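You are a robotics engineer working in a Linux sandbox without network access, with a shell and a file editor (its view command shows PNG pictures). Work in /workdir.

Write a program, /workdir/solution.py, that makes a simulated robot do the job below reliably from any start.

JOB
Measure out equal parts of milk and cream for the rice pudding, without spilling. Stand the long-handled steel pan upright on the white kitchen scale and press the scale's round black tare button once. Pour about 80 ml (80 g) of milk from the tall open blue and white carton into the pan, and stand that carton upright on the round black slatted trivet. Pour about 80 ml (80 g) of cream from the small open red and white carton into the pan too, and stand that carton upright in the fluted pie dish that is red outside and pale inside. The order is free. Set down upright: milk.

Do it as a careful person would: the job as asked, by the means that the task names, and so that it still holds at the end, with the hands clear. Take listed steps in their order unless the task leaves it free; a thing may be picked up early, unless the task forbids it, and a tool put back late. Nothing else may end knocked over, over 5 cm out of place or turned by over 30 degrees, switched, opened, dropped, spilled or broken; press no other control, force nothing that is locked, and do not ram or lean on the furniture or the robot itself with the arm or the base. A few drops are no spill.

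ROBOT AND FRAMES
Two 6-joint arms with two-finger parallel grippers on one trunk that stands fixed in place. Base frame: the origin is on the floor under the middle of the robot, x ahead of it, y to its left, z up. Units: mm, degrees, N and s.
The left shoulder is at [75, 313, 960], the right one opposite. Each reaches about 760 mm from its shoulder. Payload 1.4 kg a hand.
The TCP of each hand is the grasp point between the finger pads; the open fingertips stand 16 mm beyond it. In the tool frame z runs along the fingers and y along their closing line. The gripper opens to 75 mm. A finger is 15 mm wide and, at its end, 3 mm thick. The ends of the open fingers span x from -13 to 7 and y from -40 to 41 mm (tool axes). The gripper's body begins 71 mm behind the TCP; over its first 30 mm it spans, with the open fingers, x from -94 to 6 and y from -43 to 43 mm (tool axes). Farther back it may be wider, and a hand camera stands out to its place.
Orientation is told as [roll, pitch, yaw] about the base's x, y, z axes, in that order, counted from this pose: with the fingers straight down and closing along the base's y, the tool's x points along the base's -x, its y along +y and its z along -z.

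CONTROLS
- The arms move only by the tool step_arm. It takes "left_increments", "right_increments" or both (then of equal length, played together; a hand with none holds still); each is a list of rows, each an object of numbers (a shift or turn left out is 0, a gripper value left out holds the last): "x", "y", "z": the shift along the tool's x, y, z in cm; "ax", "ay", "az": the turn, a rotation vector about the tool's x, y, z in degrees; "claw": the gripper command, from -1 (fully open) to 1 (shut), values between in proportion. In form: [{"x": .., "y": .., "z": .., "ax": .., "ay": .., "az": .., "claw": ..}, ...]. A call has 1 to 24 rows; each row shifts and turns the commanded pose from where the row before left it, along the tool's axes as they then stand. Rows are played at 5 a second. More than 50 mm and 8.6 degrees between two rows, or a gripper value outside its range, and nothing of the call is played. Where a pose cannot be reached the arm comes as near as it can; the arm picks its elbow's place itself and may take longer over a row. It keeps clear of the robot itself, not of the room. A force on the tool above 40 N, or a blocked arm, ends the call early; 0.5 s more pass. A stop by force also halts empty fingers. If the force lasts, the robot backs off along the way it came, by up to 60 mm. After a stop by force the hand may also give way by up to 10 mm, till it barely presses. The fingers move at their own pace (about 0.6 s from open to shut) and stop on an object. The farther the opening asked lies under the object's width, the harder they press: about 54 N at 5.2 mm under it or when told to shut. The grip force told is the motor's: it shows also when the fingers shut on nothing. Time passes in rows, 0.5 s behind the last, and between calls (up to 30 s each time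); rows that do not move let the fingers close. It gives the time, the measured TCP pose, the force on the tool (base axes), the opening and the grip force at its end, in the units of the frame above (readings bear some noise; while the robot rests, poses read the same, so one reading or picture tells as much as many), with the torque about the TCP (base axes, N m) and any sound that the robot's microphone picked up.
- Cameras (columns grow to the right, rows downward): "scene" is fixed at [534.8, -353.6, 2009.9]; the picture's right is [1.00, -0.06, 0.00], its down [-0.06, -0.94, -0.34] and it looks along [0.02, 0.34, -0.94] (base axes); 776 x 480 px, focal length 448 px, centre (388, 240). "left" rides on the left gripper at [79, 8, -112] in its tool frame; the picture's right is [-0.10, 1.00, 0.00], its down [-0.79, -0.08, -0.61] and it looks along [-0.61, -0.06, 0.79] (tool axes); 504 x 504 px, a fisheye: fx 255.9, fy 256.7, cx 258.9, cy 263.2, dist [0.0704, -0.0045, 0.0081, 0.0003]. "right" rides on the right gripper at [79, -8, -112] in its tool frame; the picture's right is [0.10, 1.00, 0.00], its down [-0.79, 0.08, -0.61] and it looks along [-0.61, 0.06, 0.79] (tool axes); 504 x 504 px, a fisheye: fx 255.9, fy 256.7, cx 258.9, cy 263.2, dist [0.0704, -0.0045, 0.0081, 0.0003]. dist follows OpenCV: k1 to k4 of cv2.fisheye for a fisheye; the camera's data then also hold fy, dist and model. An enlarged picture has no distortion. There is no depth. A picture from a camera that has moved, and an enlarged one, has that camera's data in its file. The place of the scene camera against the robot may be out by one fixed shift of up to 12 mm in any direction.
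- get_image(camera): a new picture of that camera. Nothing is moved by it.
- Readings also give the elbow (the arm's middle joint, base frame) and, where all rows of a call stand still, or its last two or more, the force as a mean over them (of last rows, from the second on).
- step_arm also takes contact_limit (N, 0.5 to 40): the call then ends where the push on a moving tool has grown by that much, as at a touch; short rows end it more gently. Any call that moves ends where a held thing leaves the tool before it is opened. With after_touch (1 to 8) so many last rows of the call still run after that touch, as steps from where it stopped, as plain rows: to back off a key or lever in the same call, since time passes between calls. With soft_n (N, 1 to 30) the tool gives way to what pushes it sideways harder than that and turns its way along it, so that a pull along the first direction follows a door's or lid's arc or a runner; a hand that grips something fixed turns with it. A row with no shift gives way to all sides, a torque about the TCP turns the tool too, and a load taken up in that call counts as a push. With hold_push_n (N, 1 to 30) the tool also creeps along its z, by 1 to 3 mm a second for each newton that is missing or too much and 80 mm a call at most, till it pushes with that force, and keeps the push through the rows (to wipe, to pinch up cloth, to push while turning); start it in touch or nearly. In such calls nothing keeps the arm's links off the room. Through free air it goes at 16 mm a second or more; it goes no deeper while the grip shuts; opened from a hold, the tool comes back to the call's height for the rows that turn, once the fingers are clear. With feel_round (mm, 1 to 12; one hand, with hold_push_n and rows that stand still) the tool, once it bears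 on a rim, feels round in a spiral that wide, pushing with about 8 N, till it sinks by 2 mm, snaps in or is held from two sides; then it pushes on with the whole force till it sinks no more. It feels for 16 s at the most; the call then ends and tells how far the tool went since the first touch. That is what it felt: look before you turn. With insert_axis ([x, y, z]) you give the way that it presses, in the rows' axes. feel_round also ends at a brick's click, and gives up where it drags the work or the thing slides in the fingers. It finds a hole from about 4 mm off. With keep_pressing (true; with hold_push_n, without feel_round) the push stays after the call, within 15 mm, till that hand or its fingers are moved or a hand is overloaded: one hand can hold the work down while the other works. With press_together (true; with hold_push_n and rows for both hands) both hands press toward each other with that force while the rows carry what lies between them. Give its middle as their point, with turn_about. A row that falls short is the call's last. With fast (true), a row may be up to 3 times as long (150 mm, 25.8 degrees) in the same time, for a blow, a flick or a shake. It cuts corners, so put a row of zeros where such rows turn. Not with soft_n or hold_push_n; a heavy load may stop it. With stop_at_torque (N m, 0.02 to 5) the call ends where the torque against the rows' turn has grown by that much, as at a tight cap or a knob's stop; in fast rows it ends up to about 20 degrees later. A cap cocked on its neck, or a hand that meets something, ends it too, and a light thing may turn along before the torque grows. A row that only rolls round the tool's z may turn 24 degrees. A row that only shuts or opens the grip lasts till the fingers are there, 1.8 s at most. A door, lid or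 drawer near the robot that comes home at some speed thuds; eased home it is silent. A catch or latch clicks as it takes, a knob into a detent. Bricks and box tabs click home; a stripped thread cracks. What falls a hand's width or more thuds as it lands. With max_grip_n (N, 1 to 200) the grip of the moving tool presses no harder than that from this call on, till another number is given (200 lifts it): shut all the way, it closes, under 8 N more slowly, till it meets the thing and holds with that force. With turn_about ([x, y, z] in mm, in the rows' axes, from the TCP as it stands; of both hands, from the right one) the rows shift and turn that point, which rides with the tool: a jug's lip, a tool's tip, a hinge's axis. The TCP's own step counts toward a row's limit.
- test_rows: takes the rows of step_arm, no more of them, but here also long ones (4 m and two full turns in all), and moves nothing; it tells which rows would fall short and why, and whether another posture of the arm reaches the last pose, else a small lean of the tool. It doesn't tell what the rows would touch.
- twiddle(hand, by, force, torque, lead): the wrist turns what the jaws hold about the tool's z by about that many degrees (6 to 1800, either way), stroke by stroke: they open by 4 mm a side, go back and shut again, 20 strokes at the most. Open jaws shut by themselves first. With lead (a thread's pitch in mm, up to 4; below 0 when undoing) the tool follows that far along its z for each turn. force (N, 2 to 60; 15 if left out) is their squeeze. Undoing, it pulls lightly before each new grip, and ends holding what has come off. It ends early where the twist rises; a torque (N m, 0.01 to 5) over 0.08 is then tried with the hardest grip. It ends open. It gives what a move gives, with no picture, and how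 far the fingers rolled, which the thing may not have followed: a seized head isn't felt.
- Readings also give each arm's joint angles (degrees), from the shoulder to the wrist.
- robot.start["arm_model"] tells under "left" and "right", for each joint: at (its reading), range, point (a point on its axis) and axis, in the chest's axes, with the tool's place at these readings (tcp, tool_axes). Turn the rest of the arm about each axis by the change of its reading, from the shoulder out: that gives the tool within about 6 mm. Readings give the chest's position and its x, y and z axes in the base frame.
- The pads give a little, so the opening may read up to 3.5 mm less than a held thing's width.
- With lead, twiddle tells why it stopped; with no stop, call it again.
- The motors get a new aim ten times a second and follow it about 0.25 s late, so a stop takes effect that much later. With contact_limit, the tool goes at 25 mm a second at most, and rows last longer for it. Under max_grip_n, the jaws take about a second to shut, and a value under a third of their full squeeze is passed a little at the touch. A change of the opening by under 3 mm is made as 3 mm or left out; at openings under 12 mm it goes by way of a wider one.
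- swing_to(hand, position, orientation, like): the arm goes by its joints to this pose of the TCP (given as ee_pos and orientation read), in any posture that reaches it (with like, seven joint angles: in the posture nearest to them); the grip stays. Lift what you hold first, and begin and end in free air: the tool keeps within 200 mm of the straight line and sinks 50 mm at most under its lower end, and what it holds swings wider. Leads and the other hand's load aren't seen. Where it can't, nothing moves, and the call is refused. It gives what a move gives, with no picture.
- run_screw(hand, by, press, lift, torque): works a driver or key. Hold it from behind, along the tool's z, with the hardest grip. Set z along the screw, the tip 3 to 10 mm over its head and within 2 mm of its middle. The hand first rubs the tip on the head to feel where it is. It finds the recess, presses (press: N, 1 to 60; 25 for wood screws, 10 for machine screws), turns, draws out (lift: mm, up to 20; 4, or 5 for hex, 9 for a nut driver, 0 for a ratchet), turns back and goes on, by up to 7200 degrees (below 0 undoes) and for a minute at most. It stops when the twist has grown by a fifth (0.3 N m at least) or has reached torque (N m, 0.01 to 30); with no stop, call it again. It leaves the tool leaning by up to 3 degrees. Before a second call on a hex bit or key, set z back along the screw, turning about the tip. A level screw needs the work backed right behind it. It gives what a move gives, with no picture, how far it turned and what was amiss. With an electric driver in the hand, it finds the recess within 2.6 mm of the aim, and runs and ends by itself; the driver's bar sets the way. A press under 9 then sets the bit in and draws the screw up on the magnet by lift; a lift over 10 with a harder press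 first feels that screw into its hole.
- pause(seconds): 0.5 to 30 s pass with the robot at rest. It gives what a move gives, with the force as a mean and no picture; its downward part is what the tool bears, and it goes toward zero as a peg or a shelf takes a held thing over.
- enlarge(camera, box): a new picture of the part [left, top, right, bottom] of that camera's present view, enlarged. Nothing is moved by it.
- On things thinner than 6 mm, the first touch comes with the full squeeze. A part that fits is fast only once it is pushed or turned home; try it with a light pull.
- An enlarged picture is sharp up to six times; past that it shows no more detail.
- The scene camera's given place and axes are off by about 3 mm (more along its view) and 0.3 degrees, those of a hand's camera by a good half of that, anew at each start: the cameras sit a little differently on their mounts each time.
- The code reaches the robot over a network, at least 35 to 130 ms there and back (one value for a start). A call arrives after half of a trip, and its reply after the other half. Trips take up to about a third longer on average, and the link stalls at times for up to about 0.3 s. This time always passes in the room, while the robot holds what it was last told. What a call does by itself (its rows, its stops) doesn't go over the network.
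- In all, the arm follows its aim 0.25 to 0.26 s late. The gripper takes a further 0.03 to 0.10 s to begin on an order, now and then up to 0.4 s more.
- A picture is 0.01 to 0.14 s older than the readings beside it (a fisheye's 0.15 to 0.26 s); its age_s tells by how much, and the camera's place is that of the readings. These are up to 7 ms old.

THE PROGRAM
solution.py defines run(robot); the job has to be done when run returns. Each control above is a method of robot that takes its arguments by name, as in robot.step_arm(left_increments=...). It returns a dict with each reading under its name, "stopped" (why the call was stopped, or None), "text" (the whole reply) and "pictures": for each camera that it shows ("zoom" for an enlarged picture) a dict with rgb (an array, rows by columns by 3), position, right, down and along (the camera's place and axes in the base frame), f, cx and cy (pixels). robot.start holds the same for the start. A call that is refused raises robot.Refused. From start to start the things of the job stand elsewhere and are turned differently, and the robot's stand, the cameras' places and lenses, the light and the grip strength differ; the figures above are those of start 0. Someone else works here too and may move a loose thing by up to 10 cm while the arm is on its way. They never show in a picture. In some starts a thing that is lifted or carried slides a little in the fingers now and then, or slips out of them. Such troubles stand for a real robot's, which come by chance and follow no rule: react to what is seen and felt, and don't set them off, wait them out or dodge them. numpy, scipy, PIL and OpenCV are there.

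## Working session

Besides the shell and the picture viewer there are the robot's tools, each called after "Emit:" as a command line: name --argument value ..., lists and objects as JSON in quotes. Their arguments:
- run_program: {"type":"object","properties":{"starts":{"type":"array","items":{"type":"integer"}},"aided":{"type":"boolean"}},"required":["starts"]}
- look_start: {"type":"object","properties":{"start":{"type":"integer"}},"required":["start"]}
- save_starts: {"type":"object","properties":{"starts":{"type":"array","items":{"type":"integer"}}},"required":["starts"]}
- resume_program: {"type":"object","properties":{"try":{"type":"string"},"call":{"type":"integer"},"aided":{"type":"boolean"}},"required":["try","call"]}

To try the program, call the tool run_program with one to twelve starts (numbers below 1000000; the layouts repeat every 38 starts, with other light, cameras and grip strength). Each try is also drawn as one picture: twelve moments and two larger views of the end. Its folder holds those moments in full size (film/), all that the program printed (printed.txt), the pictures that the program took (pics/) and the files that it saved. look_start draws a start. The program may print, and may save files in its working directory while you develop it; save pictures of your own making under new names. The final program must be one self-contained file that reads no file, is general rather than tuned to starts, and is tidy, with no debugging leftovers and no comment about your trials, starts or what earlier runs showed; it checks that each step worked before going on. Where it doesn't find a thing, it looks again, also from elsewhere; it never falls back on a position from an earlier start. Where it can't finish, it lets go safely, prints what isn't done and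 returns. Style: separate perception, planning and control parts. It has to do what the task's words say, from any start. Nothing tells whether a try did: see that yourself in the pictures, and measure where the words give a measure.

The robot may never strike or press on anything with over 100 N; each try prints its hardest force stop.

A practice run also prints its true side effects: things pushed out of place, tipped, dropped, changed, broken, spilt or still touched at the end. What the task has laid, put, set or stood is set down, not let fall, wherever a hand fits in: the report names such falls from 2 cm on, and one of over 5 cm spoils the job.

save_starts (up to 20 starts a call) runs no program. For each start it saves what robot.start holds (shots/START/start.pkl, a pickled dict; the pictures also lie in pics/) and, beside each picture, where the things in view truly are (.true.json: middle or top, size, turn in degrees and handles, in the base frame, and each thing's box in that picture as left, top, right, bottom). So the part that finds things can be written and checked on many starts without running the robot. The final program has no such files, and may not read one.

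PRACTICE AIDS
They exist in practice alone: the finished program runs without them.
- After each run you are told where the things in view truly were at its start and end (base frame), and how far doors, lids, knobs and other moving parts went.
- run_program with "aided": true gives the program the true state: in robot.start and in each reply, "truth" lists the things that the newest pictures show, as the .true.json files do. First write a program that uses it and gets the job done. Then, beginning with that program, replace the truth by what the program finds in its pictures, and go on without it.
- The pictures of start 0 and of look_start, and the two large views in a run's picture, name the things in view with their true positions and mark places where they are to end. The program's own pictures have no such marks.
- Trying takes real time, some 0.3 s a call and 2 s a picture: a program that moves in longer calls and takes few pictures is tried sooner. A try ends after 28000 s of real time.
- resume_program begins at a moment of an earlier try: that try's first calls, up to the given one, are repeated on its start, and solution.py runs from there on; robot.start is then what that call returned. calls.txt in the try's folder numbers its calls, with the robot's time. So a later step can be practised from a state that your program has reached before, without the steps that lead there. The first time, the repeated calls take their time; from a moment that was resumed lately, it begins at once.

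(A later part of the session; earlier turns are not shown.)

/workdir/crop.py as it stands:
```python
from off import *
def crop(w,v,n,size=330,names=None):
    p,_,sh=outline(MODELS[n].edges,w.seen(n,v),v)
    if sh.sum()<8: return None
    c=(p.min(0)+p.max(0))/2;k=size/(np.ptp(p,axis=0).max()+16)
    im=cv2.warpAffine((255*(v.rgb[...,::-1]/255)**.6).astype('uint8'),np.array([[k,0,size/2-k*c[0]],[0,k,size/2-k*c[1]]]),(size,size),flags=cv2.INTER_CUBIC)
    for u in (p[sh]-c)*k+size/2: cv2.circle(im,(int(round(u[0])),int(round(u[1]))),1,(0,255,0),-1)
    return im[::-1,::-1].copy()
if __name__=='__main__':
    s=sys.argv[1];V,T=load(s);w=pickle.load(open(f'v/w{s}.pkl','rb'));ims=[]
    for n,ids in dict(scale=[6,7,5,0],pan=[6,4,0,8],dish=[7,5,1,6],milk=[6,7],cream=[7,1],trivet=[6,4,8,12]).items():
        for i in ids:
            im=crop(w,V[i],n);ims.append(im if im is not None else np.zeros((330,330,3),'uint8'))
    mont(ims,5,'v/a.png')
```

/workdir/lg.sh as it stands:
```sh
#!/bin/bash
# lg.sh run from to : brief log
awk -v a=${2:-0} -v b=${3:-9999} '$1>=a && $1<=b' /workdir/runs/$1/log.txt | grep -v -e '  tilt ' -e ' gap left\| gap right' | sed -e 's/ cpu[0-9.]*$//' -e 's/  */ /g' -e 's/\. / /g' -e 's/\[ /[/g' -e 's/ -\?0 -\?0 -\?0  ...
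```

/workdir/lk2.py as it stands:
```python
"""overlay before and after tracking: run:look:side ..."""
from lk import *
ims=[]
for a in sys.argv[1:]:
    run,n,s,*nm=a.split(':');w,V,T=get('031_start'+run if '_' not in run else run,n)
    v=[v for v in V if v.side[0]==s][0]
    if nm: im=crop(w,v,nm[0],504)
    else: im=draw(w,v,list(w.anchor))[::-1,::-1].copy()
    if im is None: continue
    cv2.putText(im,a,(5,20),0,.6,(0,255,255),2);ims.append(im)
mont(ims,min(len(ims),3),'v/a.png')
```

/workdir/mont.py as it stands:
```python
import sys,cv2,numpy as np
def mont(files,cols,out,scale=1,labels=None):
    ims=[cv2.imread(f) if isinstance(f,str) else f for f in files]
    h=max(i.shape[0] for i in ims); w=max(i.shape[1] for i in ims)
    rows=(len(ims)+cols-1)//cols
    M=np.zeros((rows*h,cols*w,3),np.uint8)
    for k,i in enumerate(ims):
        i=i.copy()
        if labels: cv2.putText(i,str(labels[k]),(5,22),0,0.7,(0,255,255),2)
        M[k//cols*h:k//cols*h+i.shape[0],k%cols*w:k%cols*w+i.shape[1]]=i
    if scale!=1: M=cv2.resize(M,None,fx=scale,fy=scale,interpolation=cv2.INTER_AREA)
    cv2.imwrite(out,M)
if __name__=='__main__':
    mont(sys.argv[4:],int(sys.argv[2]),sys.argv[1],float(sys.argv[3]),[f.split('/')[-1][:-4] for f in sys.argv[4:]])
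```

```bash
cd /workdir; cat src/e_planning.py
```

```text
# ---------------------------------------------------------------------------
# Planning
# ---------------------------------------------------------------------------

JOINT_MIN = np.array([-110.0, -75.0, 22.0, -82.0, 8.0, -116.0])
JOINT_MAX = np.array([110.0, 110.0, 165.0, 84.0, 172.0, 116.0])
OWN_GROUND = np.array([(-100.0, -580.0), (450.0, -580.0), (450.0, 580.0), (-100.0, 580.0)])
COLUMNS = np.array([(-20.0, 0.0, 90.0), (60.0, 300.0, 70.0), (60.0, -300.0, 70.0)])
TIGHT, ROOMY, ELBOW_ROOM, LIFT, STANDOFF, SAFE_LAG = 5.0, 30.0, 32.0, 45.0, 40.0, 60.0
TILTS = np.array([0.0, 18.0, 35.0, 50.0, 65.0, 80.0, 92.0, 102.0, 109.0, 116.0, 123.0, 130.0])
CARTON_GRIPS = {"milk": ((115, 14), (115, 6), (130, 14), (130, 6), (115, 24), (130, 34)),
                "cream": ((78, 22), (86, 16), (70, 28), (94, 12), (100, 7), (86, 30), (62, 34))}
HOVER = {"counter": LIFT, "scale": 30.0, "trivet": 30.0, "dish": 62.0}


def footprints(world):
    """Points of the counter that the job's things show to be free of other things."""
    points = [carry(world.pose(name), MODELS[name].skin) for name in world.resting()]
    if "scale" in world.anchor:
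        points.append(carry(world.pose("scale"), PLATFORM + [(250.0, -40.0, 0.0), (250.0, 40.0, 0.0)]))
    return np.vstack(points)[:, :2]


class Room:
    """All that one arm has to keep clear of.

    counter holds points whose hull lies on the counter and is free of unknown
    things; the arm stays between that and the robot. joints and gaps are the
    present readings of both arms.
    """

    def __init__(self, world, side, counter, joints, gaps, partner=None):
        frames = world.frames(other(side), joints[other(side)])
        self.world, self.side, self.neighbour = world, side, arm_balls(frames, gaps[other(side)])
        self.partner = partner or Room(world, other(side), counter, joints, gaps, self)
        self.things = {name: frames[-1] @ world.pose(name) if name in world.holder else world.pose(name)
                       for name in world.anchor if world.holder.get(name) != side}
        self.counter, self.fence = ConvexHull(counter), ConvexHull(np.vstack([OWN_GROUND, counter])).equations

    def overhang(self, points):
        """How far points lie outside the known part of the counter."""
        return (points @ self.counter.equations[:, :2].T + self.counter.equations[:, 2]).max(-1)

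    def balls(self, joints, gap, load=None):
        """The balls of the arm, after those of its load; a load is (name, pose in the tool's frame)."""
        frames = self.world.frames(self.side, joints)
        balls = arm_balls(frames, gap)
        if load:
            skin = np.pad(carry(load[1], MODELS[load[0]].skin), ((0, 0), (0, 1)))
            balls = np.concatenate([place_balls(frames[-1], skin), balls], -2)
        return balls

    def _clearance(self, joints, gap, load, touched):
        balls = self.balls(joints, gap, load)
        points, working = balls[..., :3], len(MODELS[load[0]].skin) if load else FINGER_BALLS
        fence = -(points[..., :2] @ self.fence[:, :2].T + self.fence[:, 2]).max(-1)
        nearest = np.minimum(fence + 15.0, ball_distance(points, self.neighbour[COARSE_BALLS]) - ELBOW_ROOM)
        for x, y, radius in COLUMNS:
            nearest[:, :-6] = np.minimum(nearest[:, :-6], length(points[:, :-6, :2] - (x, y)) - radius)
        for name in ("counter", *self.things):
            if load and name == load[0]:
                continue
            gaps = points[..., 2] - COUNTER if name == "counter" else MODELS[name].distance(self.things[name], points)
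            if name in touched:
                gaps[:, :working] = np.inf
            nearest = np.minimum(nearest, gaps)
        return (nearest - balls[..., 3]).min(-1)

    def measure(self, tools, gap, load=None, touched=(), whole=0):
        """Clearance in mm and the joints' slack in degrees at tool poses.

        The load, or else the fingers, may touch the things named in touched.
        With whole, paths whose first so many poses are not all in reach are skipped.
        """
        joints = self.world.joints(self.side, tools)
        slack = np.nan_to_num(np.minimum(joints - JOINT_MIN, JOINT_MAX - joints).min(-1), nan=-1.0)
        usable = slack > 0
        if whole:
            usable &= usable[..., :whole].all(-1, keepdims=True)
        clearance, chosen = np.full(slack.shape, -999.0), joints[usable]
        if len(chosen):
            parts = np.array_split(chosen, len(chosen) // 400 + 1)
            clearance[usable] = np.concatenate([self._clearance(part, gap, load, touched) for part in parts])
        return clearance, slack

    def strain(self, tools, load):
        """A cost for poses at which a loaded tool hangs so far from its command that the arm may count as blocked."""
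        joints = self.world.joints(self.side, tools)
        sag = WEIGHTS[load[0]] * give(self.side, joints, carry(load[1], MASS_CENTRES[load[0]])[0])
        lag = length((arm_frames(self.side, joints - sag)[-1] - tools)[..., :3, 3])
        return np.nan_to_num(((lag - SAFE_LAG).clip(0) / 2.5) ** 2)

    def cost(self, tools, gap, load=None, touched=(), whole=0):
        """How cramped and strained tool poses are; infinite where they are impossible."""
        clearance, slack = self.measure(tools, gap, load, touched, whole)
        possible, cost = clearance > TIGHT, np.full(slack.shape, np.inf)
        tools, clearance, slack = tools[possible], clearance[possible], slack[possible]
        elbow = np.minimum(np.nan_to_num(arm_joints(self.side, tools), nan=10.0), self.world.joints(self.side, tools))[:, 2]
        cost[possible] = (((ROOMY - clearance).clip(0) / 8.0) ** 2 + ((15.0 - slack).clip(0) / 7.0) ** 2
                          + ((42.0 - elbow).clip(0) / 5.0) ** 2 + (self.strain(tools, load) if load else 0.0))
        return cost

    def display_lookouts(self):
        return Lookouts(self, carry(self.things["scale"], DISPLAY[None])[0], (28.0, 38.0, 48.0, 60.0), (10.0, -8.0))

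    def facing(self, point):
        """The heading from this arm's shoulder to a point."""
        return heading(point[:2] - COLUMNS[1 + SIDES.index(self.side), :2])


class Lookouts:
    """Tool poses from which an arm's camera has a clear sight of a point.

    rises are the angles of the sight over the counter, and the tool points lower by one of two dips.
    """

    def __init__(self, room, target, rises, dips):
        azimuth, rise, distance, twist, dip = table(
            np.arange(-120.0, 121.0, 12.0), rises, (270.0, 330.0, 400.0, 470.0), (0.0, -25.0, 25.0), dips)
        eyes = target - distance[:, None] * hand_pose(yaw=azimuth, dip=rise)[:, :3, 2]
        tools = hand_pose(*eyes.T, azimuth + twist, (rise + dip).clip(max=75.0)) @ shift(*-LENS)
        costs = room.cost(tools, OPENING) + (distance / np.sin(np.radians(rise)) / 400.0) ** 2
        chosen = np.arange(0, len(costs), 6) + costs.reshape(-1, 6).argmin(1)
        chosen = chosen[costs[chosen] < 9.0]
        self.tools, self.costs = tools[chosen], costs[chosen]
        self.rays = between(target, eyes[chosen], np.linspace(0.1, 1.0, 14))
        self.balls = room.balls(room.world.joints(room.side, self.tools), OPENING)[:, COARSE_BALLS]
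        self.sight = np.full(len(chosen), np.inf)
        for name, pose in room.things.items():
            if len(chosen) and MODELS[name].distance(pose, target[None])[0] > 10.0:
                self.sight = np.minimum(self.sight, MODELS[name].distance(pose, self.rays).min(0) + 15.0)

    def rank(self, screens, neighbours):
        """The cost of the best lookout, and the good ones in order, given balls that hide and balls to keep off."""
        if not len(self.tools):
            return np.inf, []
        screens, neighbours = (balls.reshape(-1, 4)[::2] for balls in (screens, neighbours))
        sight = np.minimum(self.sight, ball_distance(self.rays, screens).min(0))
        costs = self.costs + np.where(sight > 20.0, ((50.0 - sight).clip(0) / 10.0) ** 2, np.inf)
        balls = self.balls[np.isfinite(costs)]
        gaps = (ball_distance(balls[..., :3], neighbours) - balls[..., 3]).min(1)
        costs[np.isfinite(costs)] += np.where(gaps > 50.0, ((75.0 - gaps).clip(0) / 12.0) ** 2, np.inf)
        chosen = []
        for k in costs.argsort()[:np.isfinite(costs).sum()]:
            if len(chosen) < 4 and all(length(self.rays[3, k] - self.rays[3, j]) > 25.0 for j in chosen):
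                chosen.append(k)
        return costs.min(), list(self.tools[chosen])


SWEEP = np.array([1.0, 1.0, 1.0, 3.0, 3.0, 2.0])


def span(start, end):
    """The length of a move between hand states, with turns counted by their sweep."""
    return length((end - start) * SWEEP)


def shortest_chain(states, tolls, passable):
    """The numbers of the states on the cheapest way from the first to the second, or None.

    A link is only tested once it lies on the cheapest way.
    """
    count = len(states)
    spans, near = cKDTree(states * SWEEP).query(states * SWEEP, min(count, 18))
    firsts = np.repeat(np.arange(count), near.shape[1])
    links = csr_matrix((spans.ravel() * (tolls[firsts] + tolls[near.ravel()]), (firsts, near.ravel())), (count, count))
    links, tested = links.maximum(links.T), {}
    for _ in range(300):
        costs, before = dijkstra(links, indices=0, return_predecessors=True)
        if costs[1] > 1e6:
            break
        chain = [1]
        while chain[0]:
            chain.insert(0, before[chain[0]])
        for a, b in set(zip(chain, chain[1:])) - set(tested):
            tested[a, b] = passable(states[a], states[b])
            if not tested[a, b]:
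                links[a, b] = links[b, a] = 1e7
        if all(tested[link] for link in zip(chain, chain[1:])):
            return chain
    return None


def tighten(states, price, passable, nudges):
    """Make a way cheaper by dropping and nudging its inner states."""
    states = list(states)
    for turn_number, nudge in enumerate(nudges):
        if len(states) > 2:
            k = 1 + turn_number % (len(states) - 2)
            before, state, after = states[k - 1:k + 2]
            now = price(before, state) + price(state, after)
            if price(before, after) < now + 40.0 and passable(before, after):
                del states[k]
            elif (price(before, state + nudge) + price(state + nudge, after) < now
                  and passable(before, state + nudge) and passable(state + nudge, after)):
                states[k] = state + nudge
    return np.array(states)


def route(room, start, goal, gap, load, random):
    """Hand states from one tool pose to another, joined by straight moves through free room.

    A load is kept low and over the counter where that is possible.
    """
    ends = np.array([hand_state(start), hand_state(goal)])
    spare = room.measure(np.array([start, goal]), gap, load)[0].clip(-100.0) - 3.0
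    wide = np.array([190.0, 190.0, 30.0, 40.0, 0.0 if load else 20.0, 0.0])

    def free(states):
        allowed = (spare + 0.2 * length(states[:, None, :3] - ends[:, :3])).min(1).clip(max=margin)
        return room.measure(hand_pose(*states.T), gap, load)[0] >= allowed

    def passable(a, b):
        return free(between(a, b, np.linspace(0.0, 1.0, int(span(a, b) / 14.0) + 3)[1:])).all()

    def tolls(states):
        if not load:
            return np.ones(len(states))
        tools, rise = hand_pose(*states.T), states[:, 2] - ends[:, 2].max()
        overhang = room.overhang((tools @ load[1])[:, :2, 3])
        return 1.0 + rise.clip(0) / 40.0 + (overhang.clip(0) / 20.0) ** 2 + room.strain(tools, load) / 5.0

    def price(a, b):
        return span(a, b) * tolls(between(a, b, np.linspace(0.0, 1.0, 9))).mean()

    for margin, count in ((ROOMY - 4.0, 2500), (20.0, 7000), (13.0, 12000)):
        if passable(*ends):
            return ends
        states = random.uniform(ends.min(0) - wide, ends.max(0) + wide, (count, 6))
        states[:, 2] += (150.0 if load else 220.0) * random.random(count) ** 2
        nearby = np.repeat(ends, 100, 0) + random.normal(0.0, 0.2, (200, 6)) * wide + (0, 0, 25, 0, 0, 0)
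        states = np.vstack([nearby, states])
        states = np.vstack([ends, states[free(states)]])
        chain = shortest_chain(states, tolls(states), passable)
        if chain:
            return tighten(states[chain], price, passable, random.normal(0.0, 0.12, (400 if load else 60, 6)) * wide)
    raise Setback(f"the {room.side} arm finds no free way")


def grips(name, faces=4):
    """Tool poses in a thing's frame that hold it, and how unwelcome each is.

    The pan is pinched at its rim, away from its handle and its lip. A carton
    is taken by two faces.
    """
    if name == "pan":
        place, hand, dip = table(np.r_[45:226:10, 315], (-1.0, 1.0), (22.0, 27.0, 35.0))
        poses = (turn("z", place + 90.0 * hand) @ shift(5.5, -62.8 * hand, 61.0)
                 @ turn("x", 10.0 * hand) @ hand_pose(dip=dip))
        return poses, abs(dip - 27.0) / 3.0
    face, k = table(90.0 * np.arange(faces), np.arange(len(CARTON_GRIPS[name])))
    height, dip = np.array(CARTON_GRIPS[name], float)[k].T
    return turn("z", face) @ hand_pose(-4.0, 0.0, height, dip=dip), 0.25 * k


def opening(name):
    return 34.0 if name == "pan" else OPENING


def ways_out(name, held):
    """Shifts in a gripping tool's frame that just take its open fingers clear of the thing."""
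    grip = inverse(held)
    if name == "pan":
        return [42.0 * held[:3, 2]]
    back = -UP * (MODELS[name].width / 2 + 28.0) / length(grip[:2, 2])
    return [back] if name == "milk" else [back, held[:3, 2] * (MODELS[name].lip[2] + 24.0 - grip[2, 3])]


def drawn_back(tool, way, beyond):
    """A gripping tool drawn back along a way out, and farther by so many mm."""
    return tool @ shift(*np.multiply.outer(way, 1.0 + np.asarray(beyond) / length(way)))


def plan_way_out(room, name, pose, held, beyond):
    """The cost of the best way out from a grip on a thing that stands at a pose, and that way."""
    things, ways = room.things, ways_out(name, held)
    room.things = {**things, name: pose}
    tools = [drawn_back(pose @ inverse(held), way, (-length(way), 0.0, beyond)) for way in ways]
    costs = room.cost(np.array(tools), opening(name), None, (name,), 3).max(1) + 0.5 * np.arange(len(ways))
    room.things = things
    return costs.min(), ways[costs.argmin()]


def handling_cost(room, name, poses, held, stand=None):
    """The cost of leaving a thing at each pose on a stand or, with no stand, of taking it from there."""
    touched = ("counter", stand) if stand else ("counter", *room.things)
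    tools = shift(z=np.array([0.0, HOVER.get(stand, LIFT)])) @ (poses @ inverse(held))[:, None]
    cost = room.cost(tools, MODELS[name].width, (name, held), touched, 2).max(1)
    for k in np.flatnonzero(np.isfinite(cost)):
        cost[k] = max(cost[k], plan_way_out(room, name, poses[k], held, 20.0 if stand else STANDOFF)[0])
    return cost


def plan_stand(room, name, held, stand):
    """The cost of standing a held thing on its stand, and its pose there in the stand's frame."""
    base = room.things[stand]
    facing = room.facing(base[:3, 3]) - heading(base[:3, 0])
    if stand == "scale":
        yaw, offset = table(np.arange(-70.0, 71.0, 7.0), (0.0, 12.0, 24.0))
        poses = shift(*PLATFORM) @ turn("z", facing) @ shift(-offset) @ turn("z", yaw - facing)
        unwelcome = (yaw / 22.0) ** 2 + (offset / 10.0) ** 2
    else:
        offsets, height = ((0.0, 20.0, 35.0, 50.0), DISH_FLOOR) if stand == "dish" else ((0.0, 12.0, 24.0), TRIVET_TOP)
        azimuth, offset = table(facing + np.arange(-75.0, 76.0, 12.5), offsets)
        poses = turn("z", azimuth) @ shift(-offset, 0.0, height) @ turn("z", -heading(inverse(held)[:3, 2]))
        unwelcome = 3.0 * (offset / offsets[-1]) ** 2
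    costs = unwelcome + handling_cost(room, name, base @ poses, held, stand)
    return costs.min(), poses[costs.argmin()]


def pouring(name, pan, way, tilts):
    """Poses of a carton tilted over the pan; way is (heading of the pour, the carton's spin, lip's height)."""
    model, (direction, spin, height) = MODELS[name], way
    attitude, angle = turn("z", direction) @ turn("y", tilts), np.radians(tilts)
    lowest = model.lip[2] * np.cos(angle) + (0.55 * model.width - model.lip[0]) * np.sin(angle)
    z = np.maximum(PAN_HEIGHT + height + np.interp(tilts, (50.0, 70.0, 90.0), (42.0, 14.0, 0.0)), lowest + LIFT - 10.0)
    before = np.interp(tilts, (0.0, 50.0, 90.0), (135.0, 32.0, 18.0))
    lip = shift(*pan[:3, 3]) @ turn("z", direction) @ shift(-before, 0.0, z) @ turn("z", -direction)
    return lip @ attitude @ shift(*-model.lip) @ turn("z", spin)


def plan_pour(room, name, held):
    """The best way to pour from a held carton as cost, way, greatest tilt and the poses for the watching hand."""
    model, pan, load = MODELS[name], room.things["pan"], (name, held)
    direction, twist, height = table(np.arange(0.0, 360.0, 12.0), (-90, -75, -60, -40, 40, 60, 75, 90),
                                     (40.0, 52.0, 66.0, 82.0))
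    ways = np.c_[direction, twist - heading(inverse(held)[:3, 2]), height]
    cartons = pouring(name, pan, ways.T[:, :, None], TILTS)
    tools = cartons @ inverse(held)
    costs = room.cost(tools, model.width, load, (), np.sum(TILTS < 105.0))
    likely = np.isfinite(costs[:, 0])
    lips = (cartons[likely] @ turn("z", -ways[likely, 1:2]) @ shift(*model.lip))[..., None, :3, 3]
    stream = carry(inverse(tools[likely]), lips - np.outer(np.arange(0.0, 120.0, 8.0), UP))
    dry = ball_distance(stream, hand_balls(model.width)).min(-1) + np.interp(TILTS, (50.0, 80.0), (20.0, 0.0))
    costs[likely] += np.where(dry > 5.0, ((20.0 - dry).clip(0) / 6.0) ** 2, np.inf)
    left_inside = model.width / 2000.0 * (model.width / 2 - 11.0) ** 2 / np.tan(np.radians((TILTS - 90.0).clip(0.1)))
    costs = np.maximum.accumulate(costs, axis=1) + np.where(TILTS > 100.0, (left_inside / 16.0) ** 2, np.inf)
    costs += ((height[:, None] - 40.0) / 16.0) ** 2
    best = np.inf, None, None, None
    for k in costs.min(1).argsort():
        if costs[k].min() + 1.0 >= best[0]:
            break
        last = costs[k].argmin()
        sweep = room.balls(room.world.joints(room.side, tools[k, :last + 1]), model.width, load)
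        watching, lookouts = room.partner.display_lookouts.rank(sweep[3:], sweep)
        best = min(best, (costs[k, last] + watching, ways[k], TILTS[last], lookouts), key=lambda entry: entry[0])
    return best


def onward_cost(room, name, held, stand, pour):
    """The cost of what is to be done with a held thing."""
    cost = plan_stand(room, name, held, stand)[0] if stand in room.things else 0.0
    if pour and np.isfinite(cost):
        cost += plan_pour(room, name, held)[0]
    return cost


def plan_grip(first, name, stand, pour):
    """The cost, arm and grip that best serve to take a thing, pour from it if need be and stand it."""
    (poses, unwelcome), best = grips(name), (np.inf, None, None)
    for room in (first, first.partner):
        costs = unwelcome + [handling_cost(room, name, room.things[name][None], inverse(grip))[0] for grip in poses]
        for k in costs.argsort():
            if costs[k] < best[0]:
                cost = costs[k] + onward_cost(room, name, inverse(poses[k]), stand, pour)
                best = min(best, (cost, room.side, poses[k]), key=lambda entry: entry[0])
    return best


def plan_spot(room, name, held, stand=None, pour=False):
    """The cost of leaving a held thing on a free spot from where it can be taken better, and its pose there."""
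    x, y = table(*map(np.arange, room.counter.min_bound, room.counter.max_bound, (35.0, 35.0)))
    free = room.overhang(np.c_[x, y]) < -25.0
    for rival in set(room.things) - {name}:
        free &= MODELS[rival].distance(room.things[rival], np.c_[x, y, np.full(len(x), COUNTER + 9.0)]) > 55.0
    spot, yaw = table(np.flatnonzero(free), np.arange(0.0, 360.0, 15.0))
    poses = shift(x[spot], y[spot], COUNTER) @ turn("z", yaw)
    costs = handling_cost(room, name, poses, held, "counter")
    costs += length(poses[:, :2, 3] - room.partner.things[name][:2, 3]) / 100.0
    poses, costs = poses[np.isfinite(costs)], costs[np.isfinite(costs)]
    if stand and len(poses):
        options = [(unwelcome + onward_cost(taker, name, inverse(grip), stand, pour), taker, grip)
                   for taker in (room, room.partner) for grip, unwelcome in zip(*grips(name, faces=1))]
        onward, taker, grip = min(options, key=lambda entry: entry[0])
        ways = turn("z", np.arange(0.0, 360.0, MODELS[name].symmetry)) @ grip
        costs += onward + np.min([handling_cost(taker, name, poses, inverse(way)) for way in ways], 0)
    return (costs.min(), poses[costs.argmin()]) if len(poses) else (np.inf, None)


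def over_button(scale, press, heights):
    """Tool poses over the tare button: straight up at first, then back along the fingers."""
    return shift(z=np.minimum(heights, 14.0)) @ scale @ press @ shift(z=np.minimum(14.0 - heights, 0.0))


def plan_press(room):
    """The cost of pressing the tare button, and the tool's pose for it in the scale's frame."""
    scale = room.things["scale"]
    yaw, dip = table(np.arange(-90.0, 91.0, 10.0), (32.0, 40.0, 48.0, 55.0, 62.0))
    poses = hand_pose(*BUTTON, yaw, dip) @ shift(*-FINGERTIP)
    tools = over_button(scale, poses[:, None], np.array([0.0, 14.0, 40.0, 80.0]))
    costs = room.cost(tools, 0.0, None, ("counter", "scale")).max(1) + ((dip - 55.0) / 10.0) ** 2
    costs += (wrap(yaw + heading(scale[:3, 0]) - room.facing(scale[:3, 3])) / 30.0) ** 2
    return costs.min(), poses[costs.argmin()]
```

```bash
cd /workdir; cat src/a_geometry.py; cat dev/wrap.py; cat lk.py; cat ed.py; cat build.sh; cat devsol.py
```

```text
"""Measure milk and cream into a pan on a kitchen scale.

Units are mm, degrees, N and g. A pose is a 4 x 4 matrix, or a stack of them.
The parts are: geometry, models of the things, perception, planning, control
and the job itself.
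"""
import collections
import contextlib
import functools
import itertools

import cv2
import numpy as np
from scipy.optimize import least_squares
from scipy.sparse import csr_matrix
from scipy.sparse.csgraph import dijkstra
from scipy.spatial import ConvexHull, cKDTree
from scipy.spatial.distance import cdist
from scipy.spatial.transform import Rotation


class Trouble(Exception):
    """A step of the job cannot be done."""


class Setback(Trouble):
    """A step has gone wrong in a way that another try may put right."""


class Lost(Setback):
    """The thing that is named is not where it was thought to be."""


# ---------------------------------------------------------------------------
# Geometry
# ---------------------------------------------------------------------------

SIDES = ("left", "right")
UP = np.array([0.0, 0.0, 1.0])
COUNTER = 900.0
UPPER_ARM, FOREARM, WRIST = 264.0, (245.0, 60.0), 74.0
STIFFNESS = np.array([80.0, 80.0, 80.0, 10.0, 10.0, 10.0])  # N m for each radian that a joint gives
OPENING = 75.0


def other(side):
    return SIDES[1 - SIDES.index(side)]


def table(*axes):
    """All combinations of the given values, as one array for each."""
    return [part.ravel() for part in np.meshgrid(*axes, indexing="ij")]


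def shift(x=0.0, y=0.0, z=0.0):
    offset = np.stack(np.broadcast_arrays(x, y, z), -1)
    pose = np.tile(np.eye(4), offset.shape[:-1] + (1, 1))
    pose[..., :3, 3] = offset
    return pose


def turn(axis, degrees):
    """Rotation about the axis "x", "y" or "z"."""
    angle = np.radians(degrees)
    i, j = {"x": (1, 2), "y": (2, 0), "z": (0, 1)}[axis]
    pose = np.tile(np.eye(4), np.shape(angle) + (1, 1))
    pose[..., i, i] = pose[..., j, j] = np.cos(angle)
    pose[..., j, i] = np.sin(angle)
    pose[..., i, j] = -np.sin(angle)
    return pose


def to_pose(vector):
    """Pose from a position and a rotation vector."""
    pose = shift(*vector[:3])
    pose[:3, :3] = cv2.Rodrigues(np.radians(vector[3:6]))[0]
    return pose


def to_vector(pose):
    return np.r_[pose[:3, 3], Rotation.from_matrix(pose[:3, :3]).as_rotvec(degrees=True)]


def inverse(pose):
    return np.linalg.inv(pose)


def carry(pose, points):
    """Points given in the frame of a pose, in the frame outside it."""
    return points @ np.swapaxes(pose[..., :3, :3], -1, -2) + pose[..., None, :3, 3]


def length(vectors):
    return np.sqrt(np.sum(np.square(vectors), -1))


def heading(vector):
    return np.degrees(np.arctan2(vector[..., 1], vector[..., 0]))


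def wrap(degrees):
    return (degrees + 180.0) % 360.0 - 180.0


def lean(pose):
    return np.degrees(np.arccos(np.clip(pose[..., 2, 2], -1, 1)))


def upright(pose, height):
    """A pose set straight, with its foot at a height."""
    return shift(*pose[:2, 3], height) @ turn("z", heading(pose[:3, 0]))


def between(start, end, parts):
    return start + np.multiply.outer(parts, end - start)


LEVEL_TOOL = turn("y", 90.0)
WRIST_TO_TCP = shift(44.0, 0.0, 166.3)
LENS, FINGERTIP = np.array([79.0, 0.0, -112.0]), np.array([4.0, 0.0, 16.0])


def hand_pose(x=0.0, y=0.0, z=0.0, yaw=0.0, dip=0.0, roll=0.0):
    """The tool at a place, heading for yaw and pointing down by dip."""
    return shift(x, y, z) @ turn("z", yaw) @ turn("y", dip) @ turn("x", roll) @ LEVEL_TOOL


def hand_state(tool):
    """The six values from which hand_pose makes a tool pose."""
    attitude = Rotation.from_matrix((tool @ LEVEL_TOOL.T)[:3, :3])
    return np.r_[tool[:3, 3], attitude.as_euler("ZYX", degrees=True)]


def arm_frames(side, joints):
    """Shoulder, elbow, forearm end, wrist and tool frames, by the readings."""
    sign = -1.0 if side == "left" else 1.0
    q = np.moveaxis(np.asarray(joints, float), -1, 0)
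    shoulder = shift(60.0, -300.0 * sign, 960.0) @ turn("z", sign * q[0]) @ shift(20.0)
    elbow = shoulder @ turn("y", q[1]) @ shift(z=UPPER_ARM) @ turn("y", q[2] - 90.0)
    forearm = elbow @ shift(FOREARM[0], 0.0, FOREARM[1]) @ turn("y", q[3])
    wrist = forearm @ shift(WRIST) @ turn("z", sign * (90.0 - q[4])) @ turn("x", sign * q[5])
    return shoulder, elbow, forearm, wrist, wrist @ LEVEL_TOOL @ WRIST_TO_TCP


def arm_joints(side, tool):
    """Joint angles for tool poses, NaN where they are out of reach."""
    sign = -1.0 if side == "left" else 1.0
    wrist = shift(-60.0, 300.0 * sign, -960.0) @ tool @ inverse(LEVEL_TOOL @ WRIST_TO_TCP)
    swing = heading(wrist[..., :3, 3])
    m = turn("z", -swing) @ wrist
    pitch = np.arctan2(-m[..., 2, 0], m[..., 0, 0])
    yaw = np.degrees(np.arcsin(np.clip(m[..., 1, 0], -1, 1)))
    roll = np.degrees(np.arctan2(-m[..., 1, 2], m[..., 1, 1]))
    out = m[..., 0, 3] - 20.0 - WRIST * np.cos(pitch)
    up = m[..., 2, 3] + WRIST * np.sin(pitch)
    lower = np.hypot(*FOREARM)
    cosine = (out ** 2 + up ** 2 - UPPER_ARM ** 2 - lower ** 2) / (2 * UPPER_ARM * lower)
    bend = np.arccos(np.where(abs(cosine) <= 1, cosine, np.nan))
    q2 = np.degrees(np.arctan2(out, up) - np.arctan2(lower * np.sin(bend), UPPER_ARM + lower * cosine))
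    q3 = np.degrees(bend + np.arctan2(FOREARM[1], FOREARM[0]))
    q4 = wrap(np.degrees(pitch) - q2 - q3 + 90.0)
    return np.stack([sign * swing, q2, q3, q4, 90.0 - sign * yaw, sign * roll], -1)


def give(side, joints, point):
    """The degrees by which the joints give under each newton of weight at a point in the tool's frame."""
    nudged = arm_frames(side, joints[..., None, :] + 0.01 * np.eye(7, 6))[-1]
    heights = carry(nudged, point[None])[..., 0, 2] / 1000.0
    return np.degrees((heights[..., 6:] - heights[..., :6]) / np.radians(0.01) / STIFFNESS)


FINGER_EDGE = between(np.array([-14.0, 0.0, 0.0]), np.array([-40.0, 0.0, -25.0]), np.linspace(0.0, 1.0, 30))
FINGER_BALLS = 32
COARSE_BALLS = np.r_[0:32:4, 15, 31:54]


def hand_balls(gap):
    """Balls as rows of middle and radius that cover the gripper, its fingers first."""
    finger = []
    for z, count in ((12.0, 2), (0.0, 3), (-14.0, 3), (-30.0, 4), (-50.0, 4)):
        radius = 5.6 - 0.1 * z
        finger += [(x, gap / 2 + radius - 1, z, radius) for x in np.linspace(7 - radius, z - 28 + radius, count)]
    body = [(x, y, -85.0, 18.0) for x in (-78.0, -44.0, -10.0) for y in (-28.0, 0.0, 28.0)]
    rest = [(-44, 0, -122, 35), (-44, 0, -166, 42), (10, 0, -120, 16), (45, 0, -120, 14), (79, 0, -120, 21)]
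    return np.vstack([finger, np.multiply(finger, (1, -1, 1, 1)), body, rest])


def place_balls(pose, balls):
    middles = carry(pose, balls[:, :3])
    return np.concatenate([middles, np.broadcast_to(balls[:, 3:], middles.shape[:-1] + (1,))], -1)


def arm_balls(frames, gap):
    """Balls that cover an arm with the given frames, from the fingers to the elbow."""
    _, elbow, forearm, _, tool = frames
    links = np.array([(x, 0, FOREARM[1], 36) for x in (200, 160, 120, 80, 40)] + [(0, 0, 10, 55)], float)
    return np.concatenate([place_balls(tool, hand_balls(gap)),
                           place_balls(forearm, np.array([(0.0, 0, 0, 45), (WRIST, 0, 25, 42)])),
                           place_balls(elbow, links)], -2)


def ball_distance(points, balls):
    """Distance from points to the nearest of some balls."""
    return (cdist(points.reshape(-1, 3), balls[:, :3]) - balls[:, 3]).min(1).reshape(points.shape[:-1])
"""dev wrapper: logs to log.txt, pickles looks and job snapshots"""
import sys,os,time,pickle,traceback,copy
sys.path.insert(0,'/workdir')
import numpy as np,cv2
import importlib
sol=importlib.import_module(os.environ.get('SOL','sol'))
from sol import *
from off import truth_pose,TN
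np.set_printoptions(precision=1,suppress=True,linewidth=220)
S=type('S',(),dict(n=0,t=0,truth=[],f=None,job=None,k=0,fits=[],grasp=None))()
def log(*a):
    print('%3d %5.1f'%(S.n,S.t),*a,file=S.f,flush=True)
class Rob:
    def __init__(s,r): s.r=r;s.start=r.start;s.Refused=r.Refused
    def __getattr__(s,k):
        f=getattr(s.r,k)
        def g(**kw):
            rep=f(**kw);S.n+=1;S.t=rep.get('time',S.t)
            if rep.get('truth') and k=='get_image': S.truth=rep['truth']+S.truth[:40]
            if rep.get('stopped'): log('STOPPED',rep['stopped'],rep['text'][:400])
            t=rep.get('text','')
            for l in t.split('\n'):
                if 'sound' in l.lower() or 'heard' in l.lower(): log('SOUND',l[:200])
            if k=='step_arm' and not rep.get('stopped') and any(x in t for x in('out of reach','short','slid','slip','left the')): log('TEXT',t[:300].replace('\n',' / '))
            S.last=rep
            return rep
        return g
def pack(v):
    d=dict(v.__dict__);d['_maps']={};d['rgb']=cv2.imencode('.png',v.rgb.astype('uint8'),[cv2.IMWRITE_PNG_COMPRESSION,1])[1];return d
def unpack(d):
    v=sol.View.__new__(sol.View);v.__dict__.update(d);v.rgb=cv2.imdecode(d['rgb'],1);return v
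def wstate(w): return dict(mean=w.mean.copy(),covariance=w.covariance.copy(),anchor=dict(w.anchor),holder=dict(w.holder))
def unworld(d):
    w=sol.World();w.__dict__.update(copy.deepcopy(d));return w
def hook(obj,name,before=None,after=None):
    f=getattr(obj,name)
    def g(*a,**k):
        if before: before(*a,**k)
        r=f(*a,**k)
        if after: after(r,*a,**k)
        return r
    setattr(obj,name,g)
def ps(P): return '[%.0f %.0f %.0f|%.0f l%.1f]'%(*P[:3,3],heading(P[:3,0]),lean(P))
def hs(P): return '(%.0f %.0f %.0f|%.0f %.0f %.0f)'%tuple(hand_state(P))
def install():
    cv2.setNumThreads(1)
    os.makedirs('looks',exist_ok=True)
    J,B=sol.Job,sol.Body
    def views_after(r,b):
        S.views=r;S.vn=S.n
        pickle.dump(dict(w=wstate(b.world),v=[pack(v) for v in r],truth=S.truth,t=S.t),open('looks/%03d.pkl'%S.n,'wb'))
    hook(B,'views',after=views_after)
    def cu(r,b,*a):
        if r is not None: pickle.dump(dict(w=wstate(b.world),v=[pack(r)],t=S.t),open('looks/%03dz.pkl'%S.n,'wb'))
    hook(B,'close_up',after=cu)
    hook(sol,'align',after=lambda r,w,n,v,*a:S.fits.append((n,r[1],r[2])))
    def printed(r,w,n,*a): S.fits.append(('PRINT',0,float(r)))
    hook(sol,'follow_print',after=printed)
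    def fits():
        o='';last=None
        for n,c,s in S.fits:
            o+=(' %s %d:'%(n[:3],c) if n!=last else '/')+'%.0f'%(100*s);last=n
        S.fits=[];return o
    look=J.look
    def look2(j,*a,**k):
        w=j.world;S.fits=[];w0=w.copy();t0=time.process_time()
        try: return look(j,*a,**k)
        finally:
            o=''
            for n in w.anchor:
                if n not in w0.anchor: continue
                d=to_vector(inverse(w0.pose(n))@w.pose(n))
                if length(d[:3])>2 or length(d[3:] if MODELS[n].symmetry else d[3:5])>1.5: o+=' D%s%s'%(n[:3],d)
            for h in SIDES:
                q=j.body.arms[h].joints;d=w.tool(h,q)[:3,3]-w0.tool(h,q)[:3,3]
                if length(d)>1.5: o+=' D%s%s'%(h[0],d)
            for n,h in w.holder.items():
                P=w.tool(h,j.body.arms[h].joints)@w.pose(n);T=truth_pose(n,S.truth);t=[t for t in S.truth if t['name']==TN[n]]
                o+=' held'+ps(P)+' F%.1f gap%.1f'%(j.body.arms[h].force,j.body.arms[h].gap)+(' true tilt %s'%t[0].get('tilt') if t else '')
            if S.grasp:
                h,n,g=S.grasp;o+=' rel%s'%to_vector(inverse(w.tool(h,j.body.arms[h].joints))@w.pose(n)@g)
            log('  look',fits(),o,'cpu%.1f'%(time.process_time()-t0))
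    J.look=look2
    def snap(j):
        d={k:v for k,v in j.__dict__.items() if k not in('world','body','views')};d['views']=[pack(v) for v in j.views]
        pickle.dump(dict(job=d,w=wstate(j.world),arms=j.body.arms,lenses={h:pack(v) for h,v in j.body.lenses.items()}),open('looks/%03ds.pkl'%S.n,'wb'))
    hook(J,'step',before=snap)
    def surveyed(r,j):
        w=j.world;log('survey',fits())
        for h in SIDES: log(' ',h,w.part(h)[:9])
        log(' ',*[n+ps(w.pose(n))+(ps(truth_pose(n,S.truth)) if truth_pose(n,S.truth) is not None else '') for n in w.anchor])
    hook(J,'survey',after=surveyed)
    import fcntl,ctypes,gc
    def lock(*a): S.lock=open('/tmp/survey%d.lock'%(os.getpid()%2),'w');fcntl.flock(S.lock,fcntl.LOCK_EX)
    def unlock(*a): gc.collect();ctypes.CDLL('libc.so.6').malloc_trim(0);S.lock.close()
    hook(sol,'calibrate',before=lock);hook(J,'survey',after=unlock)
    for n in('take','tare','find','park','let_go'): hook(J,n,before=lambda j,*a,n=n,**k:log(n.upper(),*[x for x in a if isinstance(x,str)]))
    hook(J,'grasp',before=lambda j,h,n,g,w:setattr(S,'grasp',(h,n,g)),after=lambda *a:setattr(S,'grasp',None))
    hook(J,'need',before=lambda j,n:n in j.seen|j.checked or log('  NEED',n))
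    hook(J,'find',after=lambda r,j,*a:log('  found',fits()))
    hook(J,'leave',before=lambda j,n,s,p:log('LEAVE',n,s,ps(p())))
    hook(J,'pour',before=lambda j,n,w,l,*a:log('POUR',n,w,l))
    hook(J,'weigh',after=lambda r,j,*a:log('  weigh',r))
    hook(sol,'route',after=lambda r,room,*a:log('  route',room.side,*['(%.0f %.0f %.0f|%.0f %.0f %.0f)'%tuple(x) for x in r]))
    hook(sol,'plan_grip',after=lambda r,*a:log('  grip %.1f'%r[0],r[1],hs(r[2]) if r[1] else ''))
    for n in('plan_pour','plan_stand','plan_spot'): pass
    hook(B,'set_gap',after=lambda r,b,h,g,*a,**k:log('  gap',h,g,b.arms[h].gap) if g==0 else None)
    def trimmed(r,b,h,*a,**k):
        A=b.arms[h];log('  trim',h,'off',b.world.tool(h,A.joints)[:3,3]-b.tool(h)[:3,3],'bias',A.bias,'F%.1f'%A.force)
    hook(B,'trim',after=trimmed)
    def borne(r,b,h,*a,**k):
        A=b.arms[h];log('  bear',h,'off',b.world.tool(h,A.joints)[:3,3]-b.tool(h)[:3,3],'F%.1f'%A.force)
    hook(B,'bear',after=borne)
    def gone(r,b,h,t,speed=sol.NEAR_SPEED):
        if speed<=sol.NEAR_SPEED: log('  go',h,to_vector(inverse(b.tool(h))@b.world.tool(h,b.arms[h].joints)),'gap%.0f'%b.arms[h].gap)
    hook(B,'go',after=gone)
    hook(sol.Doser,'step',after=lambda r,d,t,*a:log('    tilt %.1f g %s rate %.1f step %.2f'%(t,d.grams,d.rate,r)))
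    oi=sol.Setback.__init__
    def init(s,*a): S.grasp=None;log('!!!',type(s).__name__,*a);Exception.__init__(s,*a)
    sol.Setback.__init__=init
    hook(J,'__init__',after=lambda r,j,*a:setattr(S,'job',j))
def run(robot,resume=None):
    S.f=open('log.txt','w');install();t0=time.process_time()
    r=Rob(robot)
    if resume:
        d=pickle.load(open(resume,'rb'));S.n=int(resume.split('/')[-1][:3])
        def init(j,robot):
            j.world=unworld(d['w']);j.__dict__.update(d['job']);j.views=[unpack(v) for v in j.views];b=j.body=sol.Body.__new__(sol.Body)
            b.robot,b.world,b.time,b.arms=robot,j.world,0,d['arms'];b.lenses={h:unpack(v) for h,v in d['lenses'].items()};S.job=j
        sol.Job.__init__=init;sol.Job.survey=lambda j:None
    try: sol.run(r)
    except Exception:
        log(traceback.format_exc());print(traceback.format_exc()[-600:])
    log('END cpu %.0f'%(time.process_time()-t0),S.job.poured)
"""look at recorded looks"""
import sys;sys.path.insert(0,'/workdir/dev')
from wrap import *
from off import draw
from crop import crop
from mont import mont
import glob
def get(run,n):
    f=glob.glob(f'/workdir/runs/{run}/looks/{n}.pkl')[0];d=pickle.load(open(f,'rb'))
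    return unworld(d['w']),[unpack(v) for v in d['v']],d.get('truth')
def looks(run): return sorted(f.split('/')[-1][:-4] for f in glob.glob(f'/workdir/runs/{run}/looks/???.pkl'))
if __name__=='__main__':
    run=sys.argv[1];ims=[]
    for a in sys.argv[2:]:
        n,*rest=a.split(':');w,V,T=get(run,n)
        for v in V:
            if rest and rest[0] and v.side[0] not in rest[0]: continue
            if len(rest)>1:
                im=crop(w,v,rest[1],400)
                if im is None: continue
            else: im=draw(w,v,list(w.anchor))[::-1,::-1].copy()
            cv2.putText(im,n+v.side[0],(5,20),0,.6,(0,255,255),2);ims.append(im)
    mont(ims,min(len(ims),3),'v/a.png')
def sub(p,*pairs):
    p='/workdir/src/'+p;s=open(p).read()
    for a,b in zip(pairs[::2],pairs[1::2]):
        if isinstance(a,tuple): a=s[s.index(a[0]):s.index(a[1],s.index(a[0])) if a[1] else None]
        assert s.count(a)==1,(p,a,s.count(a));s=s.replace(a,b)
    open(p,'w').write(s)
#!/bin/bash
cd /workdir; cat src/[a-z]_*.py > sol.py
import sys; sys.path.insert(0,'/workdir/dev')
import wrap
def run(robot): wrap.run(robot)
```

```bash
cd /workdir; ls runs/031_start208/looks | tr '\n' ' ' | cut -c1-700; echo; W=220 ./lg.sh 031_start208 55 100; python3 lk.py 031_start208 072 077 081
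```

```text
000s.pkl 007.pkl 011.pkl 015.pkl 019.pkl 023.pkl 027.pkl 031.pkl 031s.pkl 036.pkl 040.pkl 044.pkl 048.pkl 052.pkl 056.pkl 060.pkl 068.pkl 068s.pkl 072.pkl 077.pkl 081.pkl 084.pkl 088.pkl 091.pkl 095.pkl 098.pkl 102.pkl 105.pkl 109.pkl 112.pkl 116.pkl 119.pkl 123.pkl 126.pkl 130.pkl 133.pkl 137.pkl 140.pkl 144.pkl 147.pkl 151.pkl 154.pkl 158.pkl 161.pkl 165.pkl 168.pkl 172.pkl 175.pkl 179.pkl 182.pkl 186.pkl 189.pkl 193.pkl 196.pkl 200.pkl 203.pkl 207.pkl 210.pkl 214.pkl 218.pkl 222.pkl 

 56 85.4 look dis 55:109 mil 99:110 cre 54:101 sca 110:96 pan 131:70/56/54/45/46/30/37 tri 15:105 rel[-0.7 -0.4 -0.6 -0.1 -0.2 -0.2]
 61 92.0 bear left off [1.9 0.5 -1.2] F3.8
 62 94.2 go left [0.1 0.1 1.8 -0.3 -0.1 -0.6] gap7
 65 97.3 trim left off [2.5 -0.5 4.2] bias [-0 0.2 -0.4 -0 0.2 -0.1] F4.0
 68 98.5 look dis 55:110 mil 123:113 cre 54:100 sca 111:99 pan 114:74/88 tri 20:117 Dpan[2.4 1.2 0.7 2.8 -0.7 1.7] held[475 255 950|90 l2.3] F4.0 gap7.0
 68 98.5 PARK right
 68 98.5 LEAVE pan scale [581 -16 918|0 l0.1]
 68 98.5 route left (512 204 1005|40 34 12) (424 -70 1028|6 33 12) (360 -93 1025|-17 33 10) (411 -111 1007|-33 34 9) (531 -53 1009|-51 33 9)
 72 106.2 look dis 93:110 mil 57:90 cre 54:95 sca 211:97 pan 108:91/71 tri 0:0 held[447 127 960|72 l1.6] F4.0 gap7.0
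 73 110.2 STOPPED stopped in row 8 (left hand): the held thing left the tool; the commanded pose is now the measured one time: 110.2
 74 111.0 !!! Lost pan
 74 111.0 FIND pan
 81 118.3 !!! Lost pan
 81 118.3 look dis 126:109 mil 92:70/71/68/70 cre 54:103 sca 112:92 pan 151:19/18/63/35/39/48 tri 32:86 dis 126:109 mil 92:74/75/74/71 cre 54:101 sca 112:93 pan 151:18/16/23/36/44/42 tri 32:78/61/93 
 81 118.3 FIND pan
 88 128.0 !!! Lost pan
 88 128.0 look dis 126:110 mil 89:73/73/43/71 cre 54:102 sca 112:91 pan 153:15/19/27/38/48/34 tri 31:91 dis 126:109 mil 89:74/76/77/74 cre 54:99 sca 112:93 pan 152:19/17/22/34/50/39 tri 31:81 
 88 128.0 FIND pan
 95 137.6 !!! Lost pan
 95 137.6 look dis 126:108 mil 89:75/76/73/46 cre 54:102 sca 112:92 pan 151:19/20/35/22/41/49 tri 32:88 dis 126:108 mil 89:73/73/40/73/46 cre 54:100 sca 112:95 pan 151:22/15/28/35/42/44 tri 32:87 
 95 137.6 FIND pan
```

View /workdir/v/a.png

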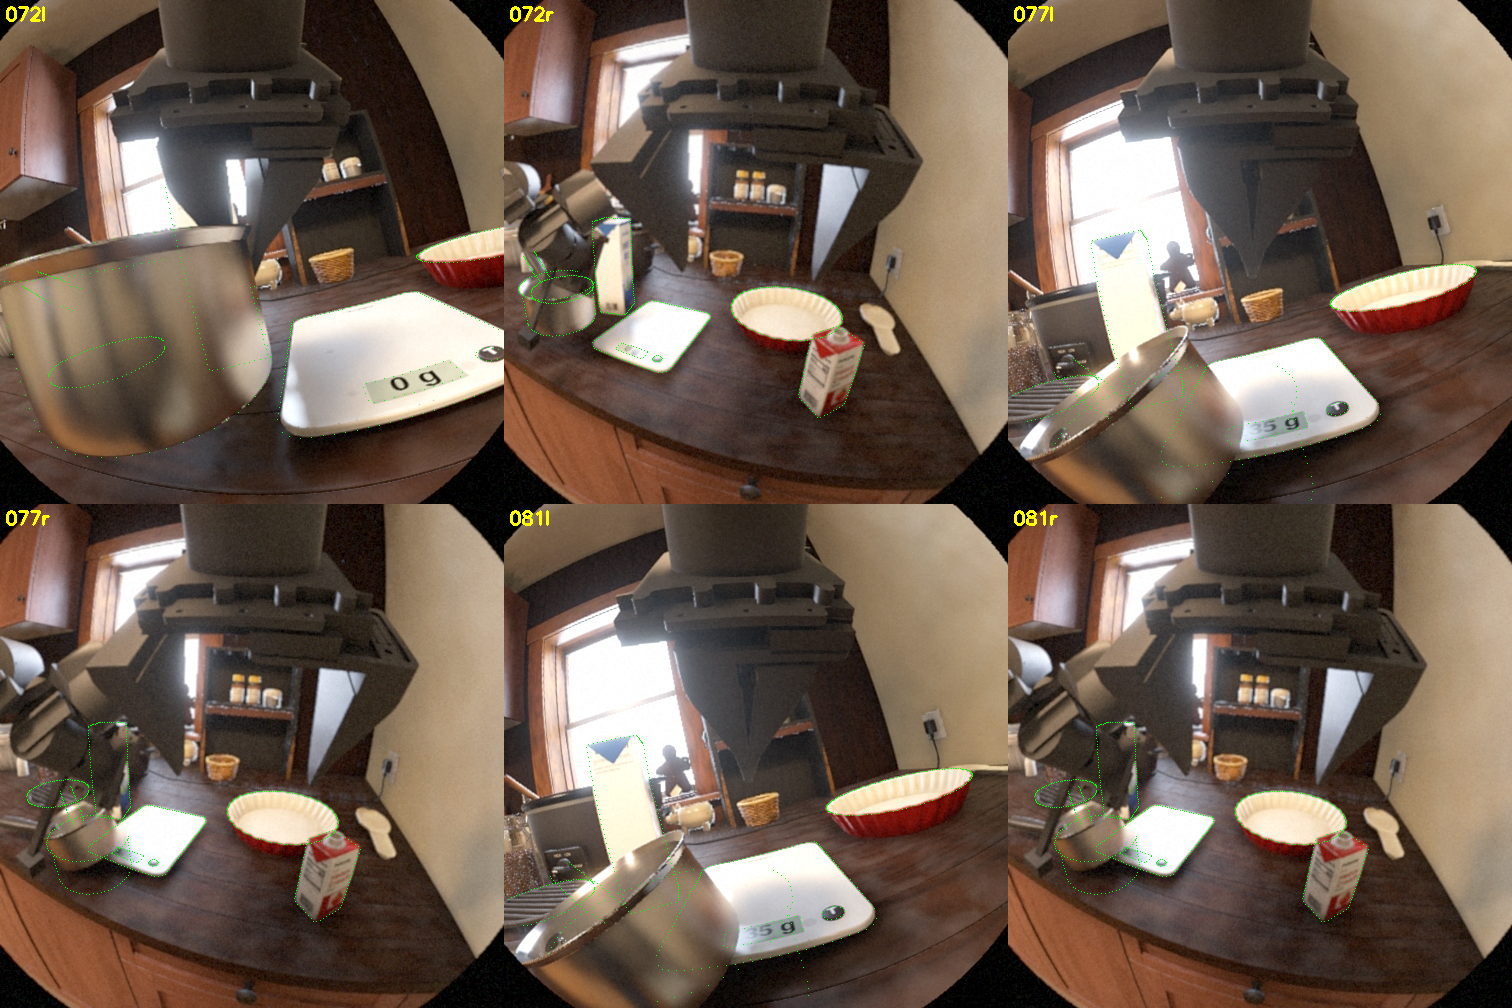

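```bash
cd /workdir; W=200 ./lg.sh 031_start230 96 130; python3 lk2.py 230:103:l 230:110:l 230:114:l 230:118:l 230:118:r 230:122:l 2>&1 | tail -3; ls runs/031_start230/looks | tr '\n' ' ' | cut -c1-500; ls runs/031_start208
```

```text
 98 131.1 bear left off [1.1 -0.3 0.8] F3.8
 99 133.3 go left [-7.6 1.1 -2.2 -0.5 -1.3 -0.1] gap7
101 135.0 !!! Lost pan
101 135.0 FIND pan
104 136.0 look dis 57:103 mil 120:110 cre 55:113 sca 102:95 pan 150:26/18/25/58/35/10/12 tri 22:60/71/33/41/28/58 
105 140.0 route left (524 200 1013|44 33 13) (489 348 1066|-35 54 -0)
110 147.3 look dis 77:105 mil 91:114 cre 85:110 sca 144:92 pan 190:16/63/72 tri 58:111 Dtri[-0.2 -3.2 0.1]
110 147.3 route left (489 348 1067|-35 54 0) (406 283 1038|-24 67 -0)
114 151.9 look dis 67:104 mil 84:117 cre 88:104 sca 148:95 pan 170:18/21/41 tri 31:114 Dmil[-0.3 0.6 0 0 0 1.9]
114 151.9 route left (406 284 1038|-24 67 0) (448 155 1066|11 54 0)
118 161.6 look dis 99:104 mil 116:120 cre 55:117 sca 218:103 pan 188:9/34/51 tri 42:87 
118 161.6 route left (448 155 1066|11 54 0) (545 378 1066|-23 54 0)
126 177.1 !!! Lost pan
126 177.1 look dis 96:102 mil 105:116 cre 55:117 sca 136:98 pan 166:12/30/106 tri 111:96 dis 96:101 mil 106:115 cre 55:115 sca 136:97 pan 164:14/20/103 tri 111:98 Dpan[-14 48.5 -0.1 -0 -0 123.8] Dl[-0
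126 177.1 FIND pan
129 179.6 look dis 96:100 mil 118:114 cre 55:111 sca 149:98 pan 92:101 tri 111:108 
129 179.6 route left (544 378 1069|-23 54 0) (396 249 1079|-12 67 0)
    f=glob.glob(f'/workdir/runs/{run}/looks/{n}.pkl')[0];d=pickle.load(open(f,'rb'))
      ~~~~~~~~~~~~~~~~~~~~~~~~~~~~~~~~~~~~~~~~~~~~~~~^^^
IndexError: list index out of range
000s.pkl 008.pkl 012.pkl 016.pkl 020.pkl 024.pkl 028.pkl 032.pkl 032s.pkl 037.pkl 041.pkl 045.pkl 049.pkl 053.pkl 057.pkl 063.pkl 068.pkl 072.pkl 072s.pkl 077.pkl 081.pkl 085.pkl 089.pkl 093.pkl 097.pkl 104.pkl 110.pkl 114.pkl 118.pkl 122.pkl 126.pkl 129.pkl 133.pkl 137.pkl 140.pkl 144.pkl 148.pkl 148s.pkl 153.pkl 157.pkl 161.pkl 165.pkl 169.pkl 173.pkl 181.pkl 181s.pkl 185.pkl 189.pkl 193.pkl 199.pkl 208.pkl 212.pkl 216.pkl 217s.pkl 222.pkl 223z.pkl 229.pkl 235.pkl 245.pkl 246s.pkl 246z.pkl 250
calls.txt
film
film.png
log.txt
looks
pics
printed.txt
solution.py
```

```bash
cd /workdir; python3 lk.py 031_start230 104:l 110:l 114:l 118:l 118:r 122:l
```

```text
(no output)
```

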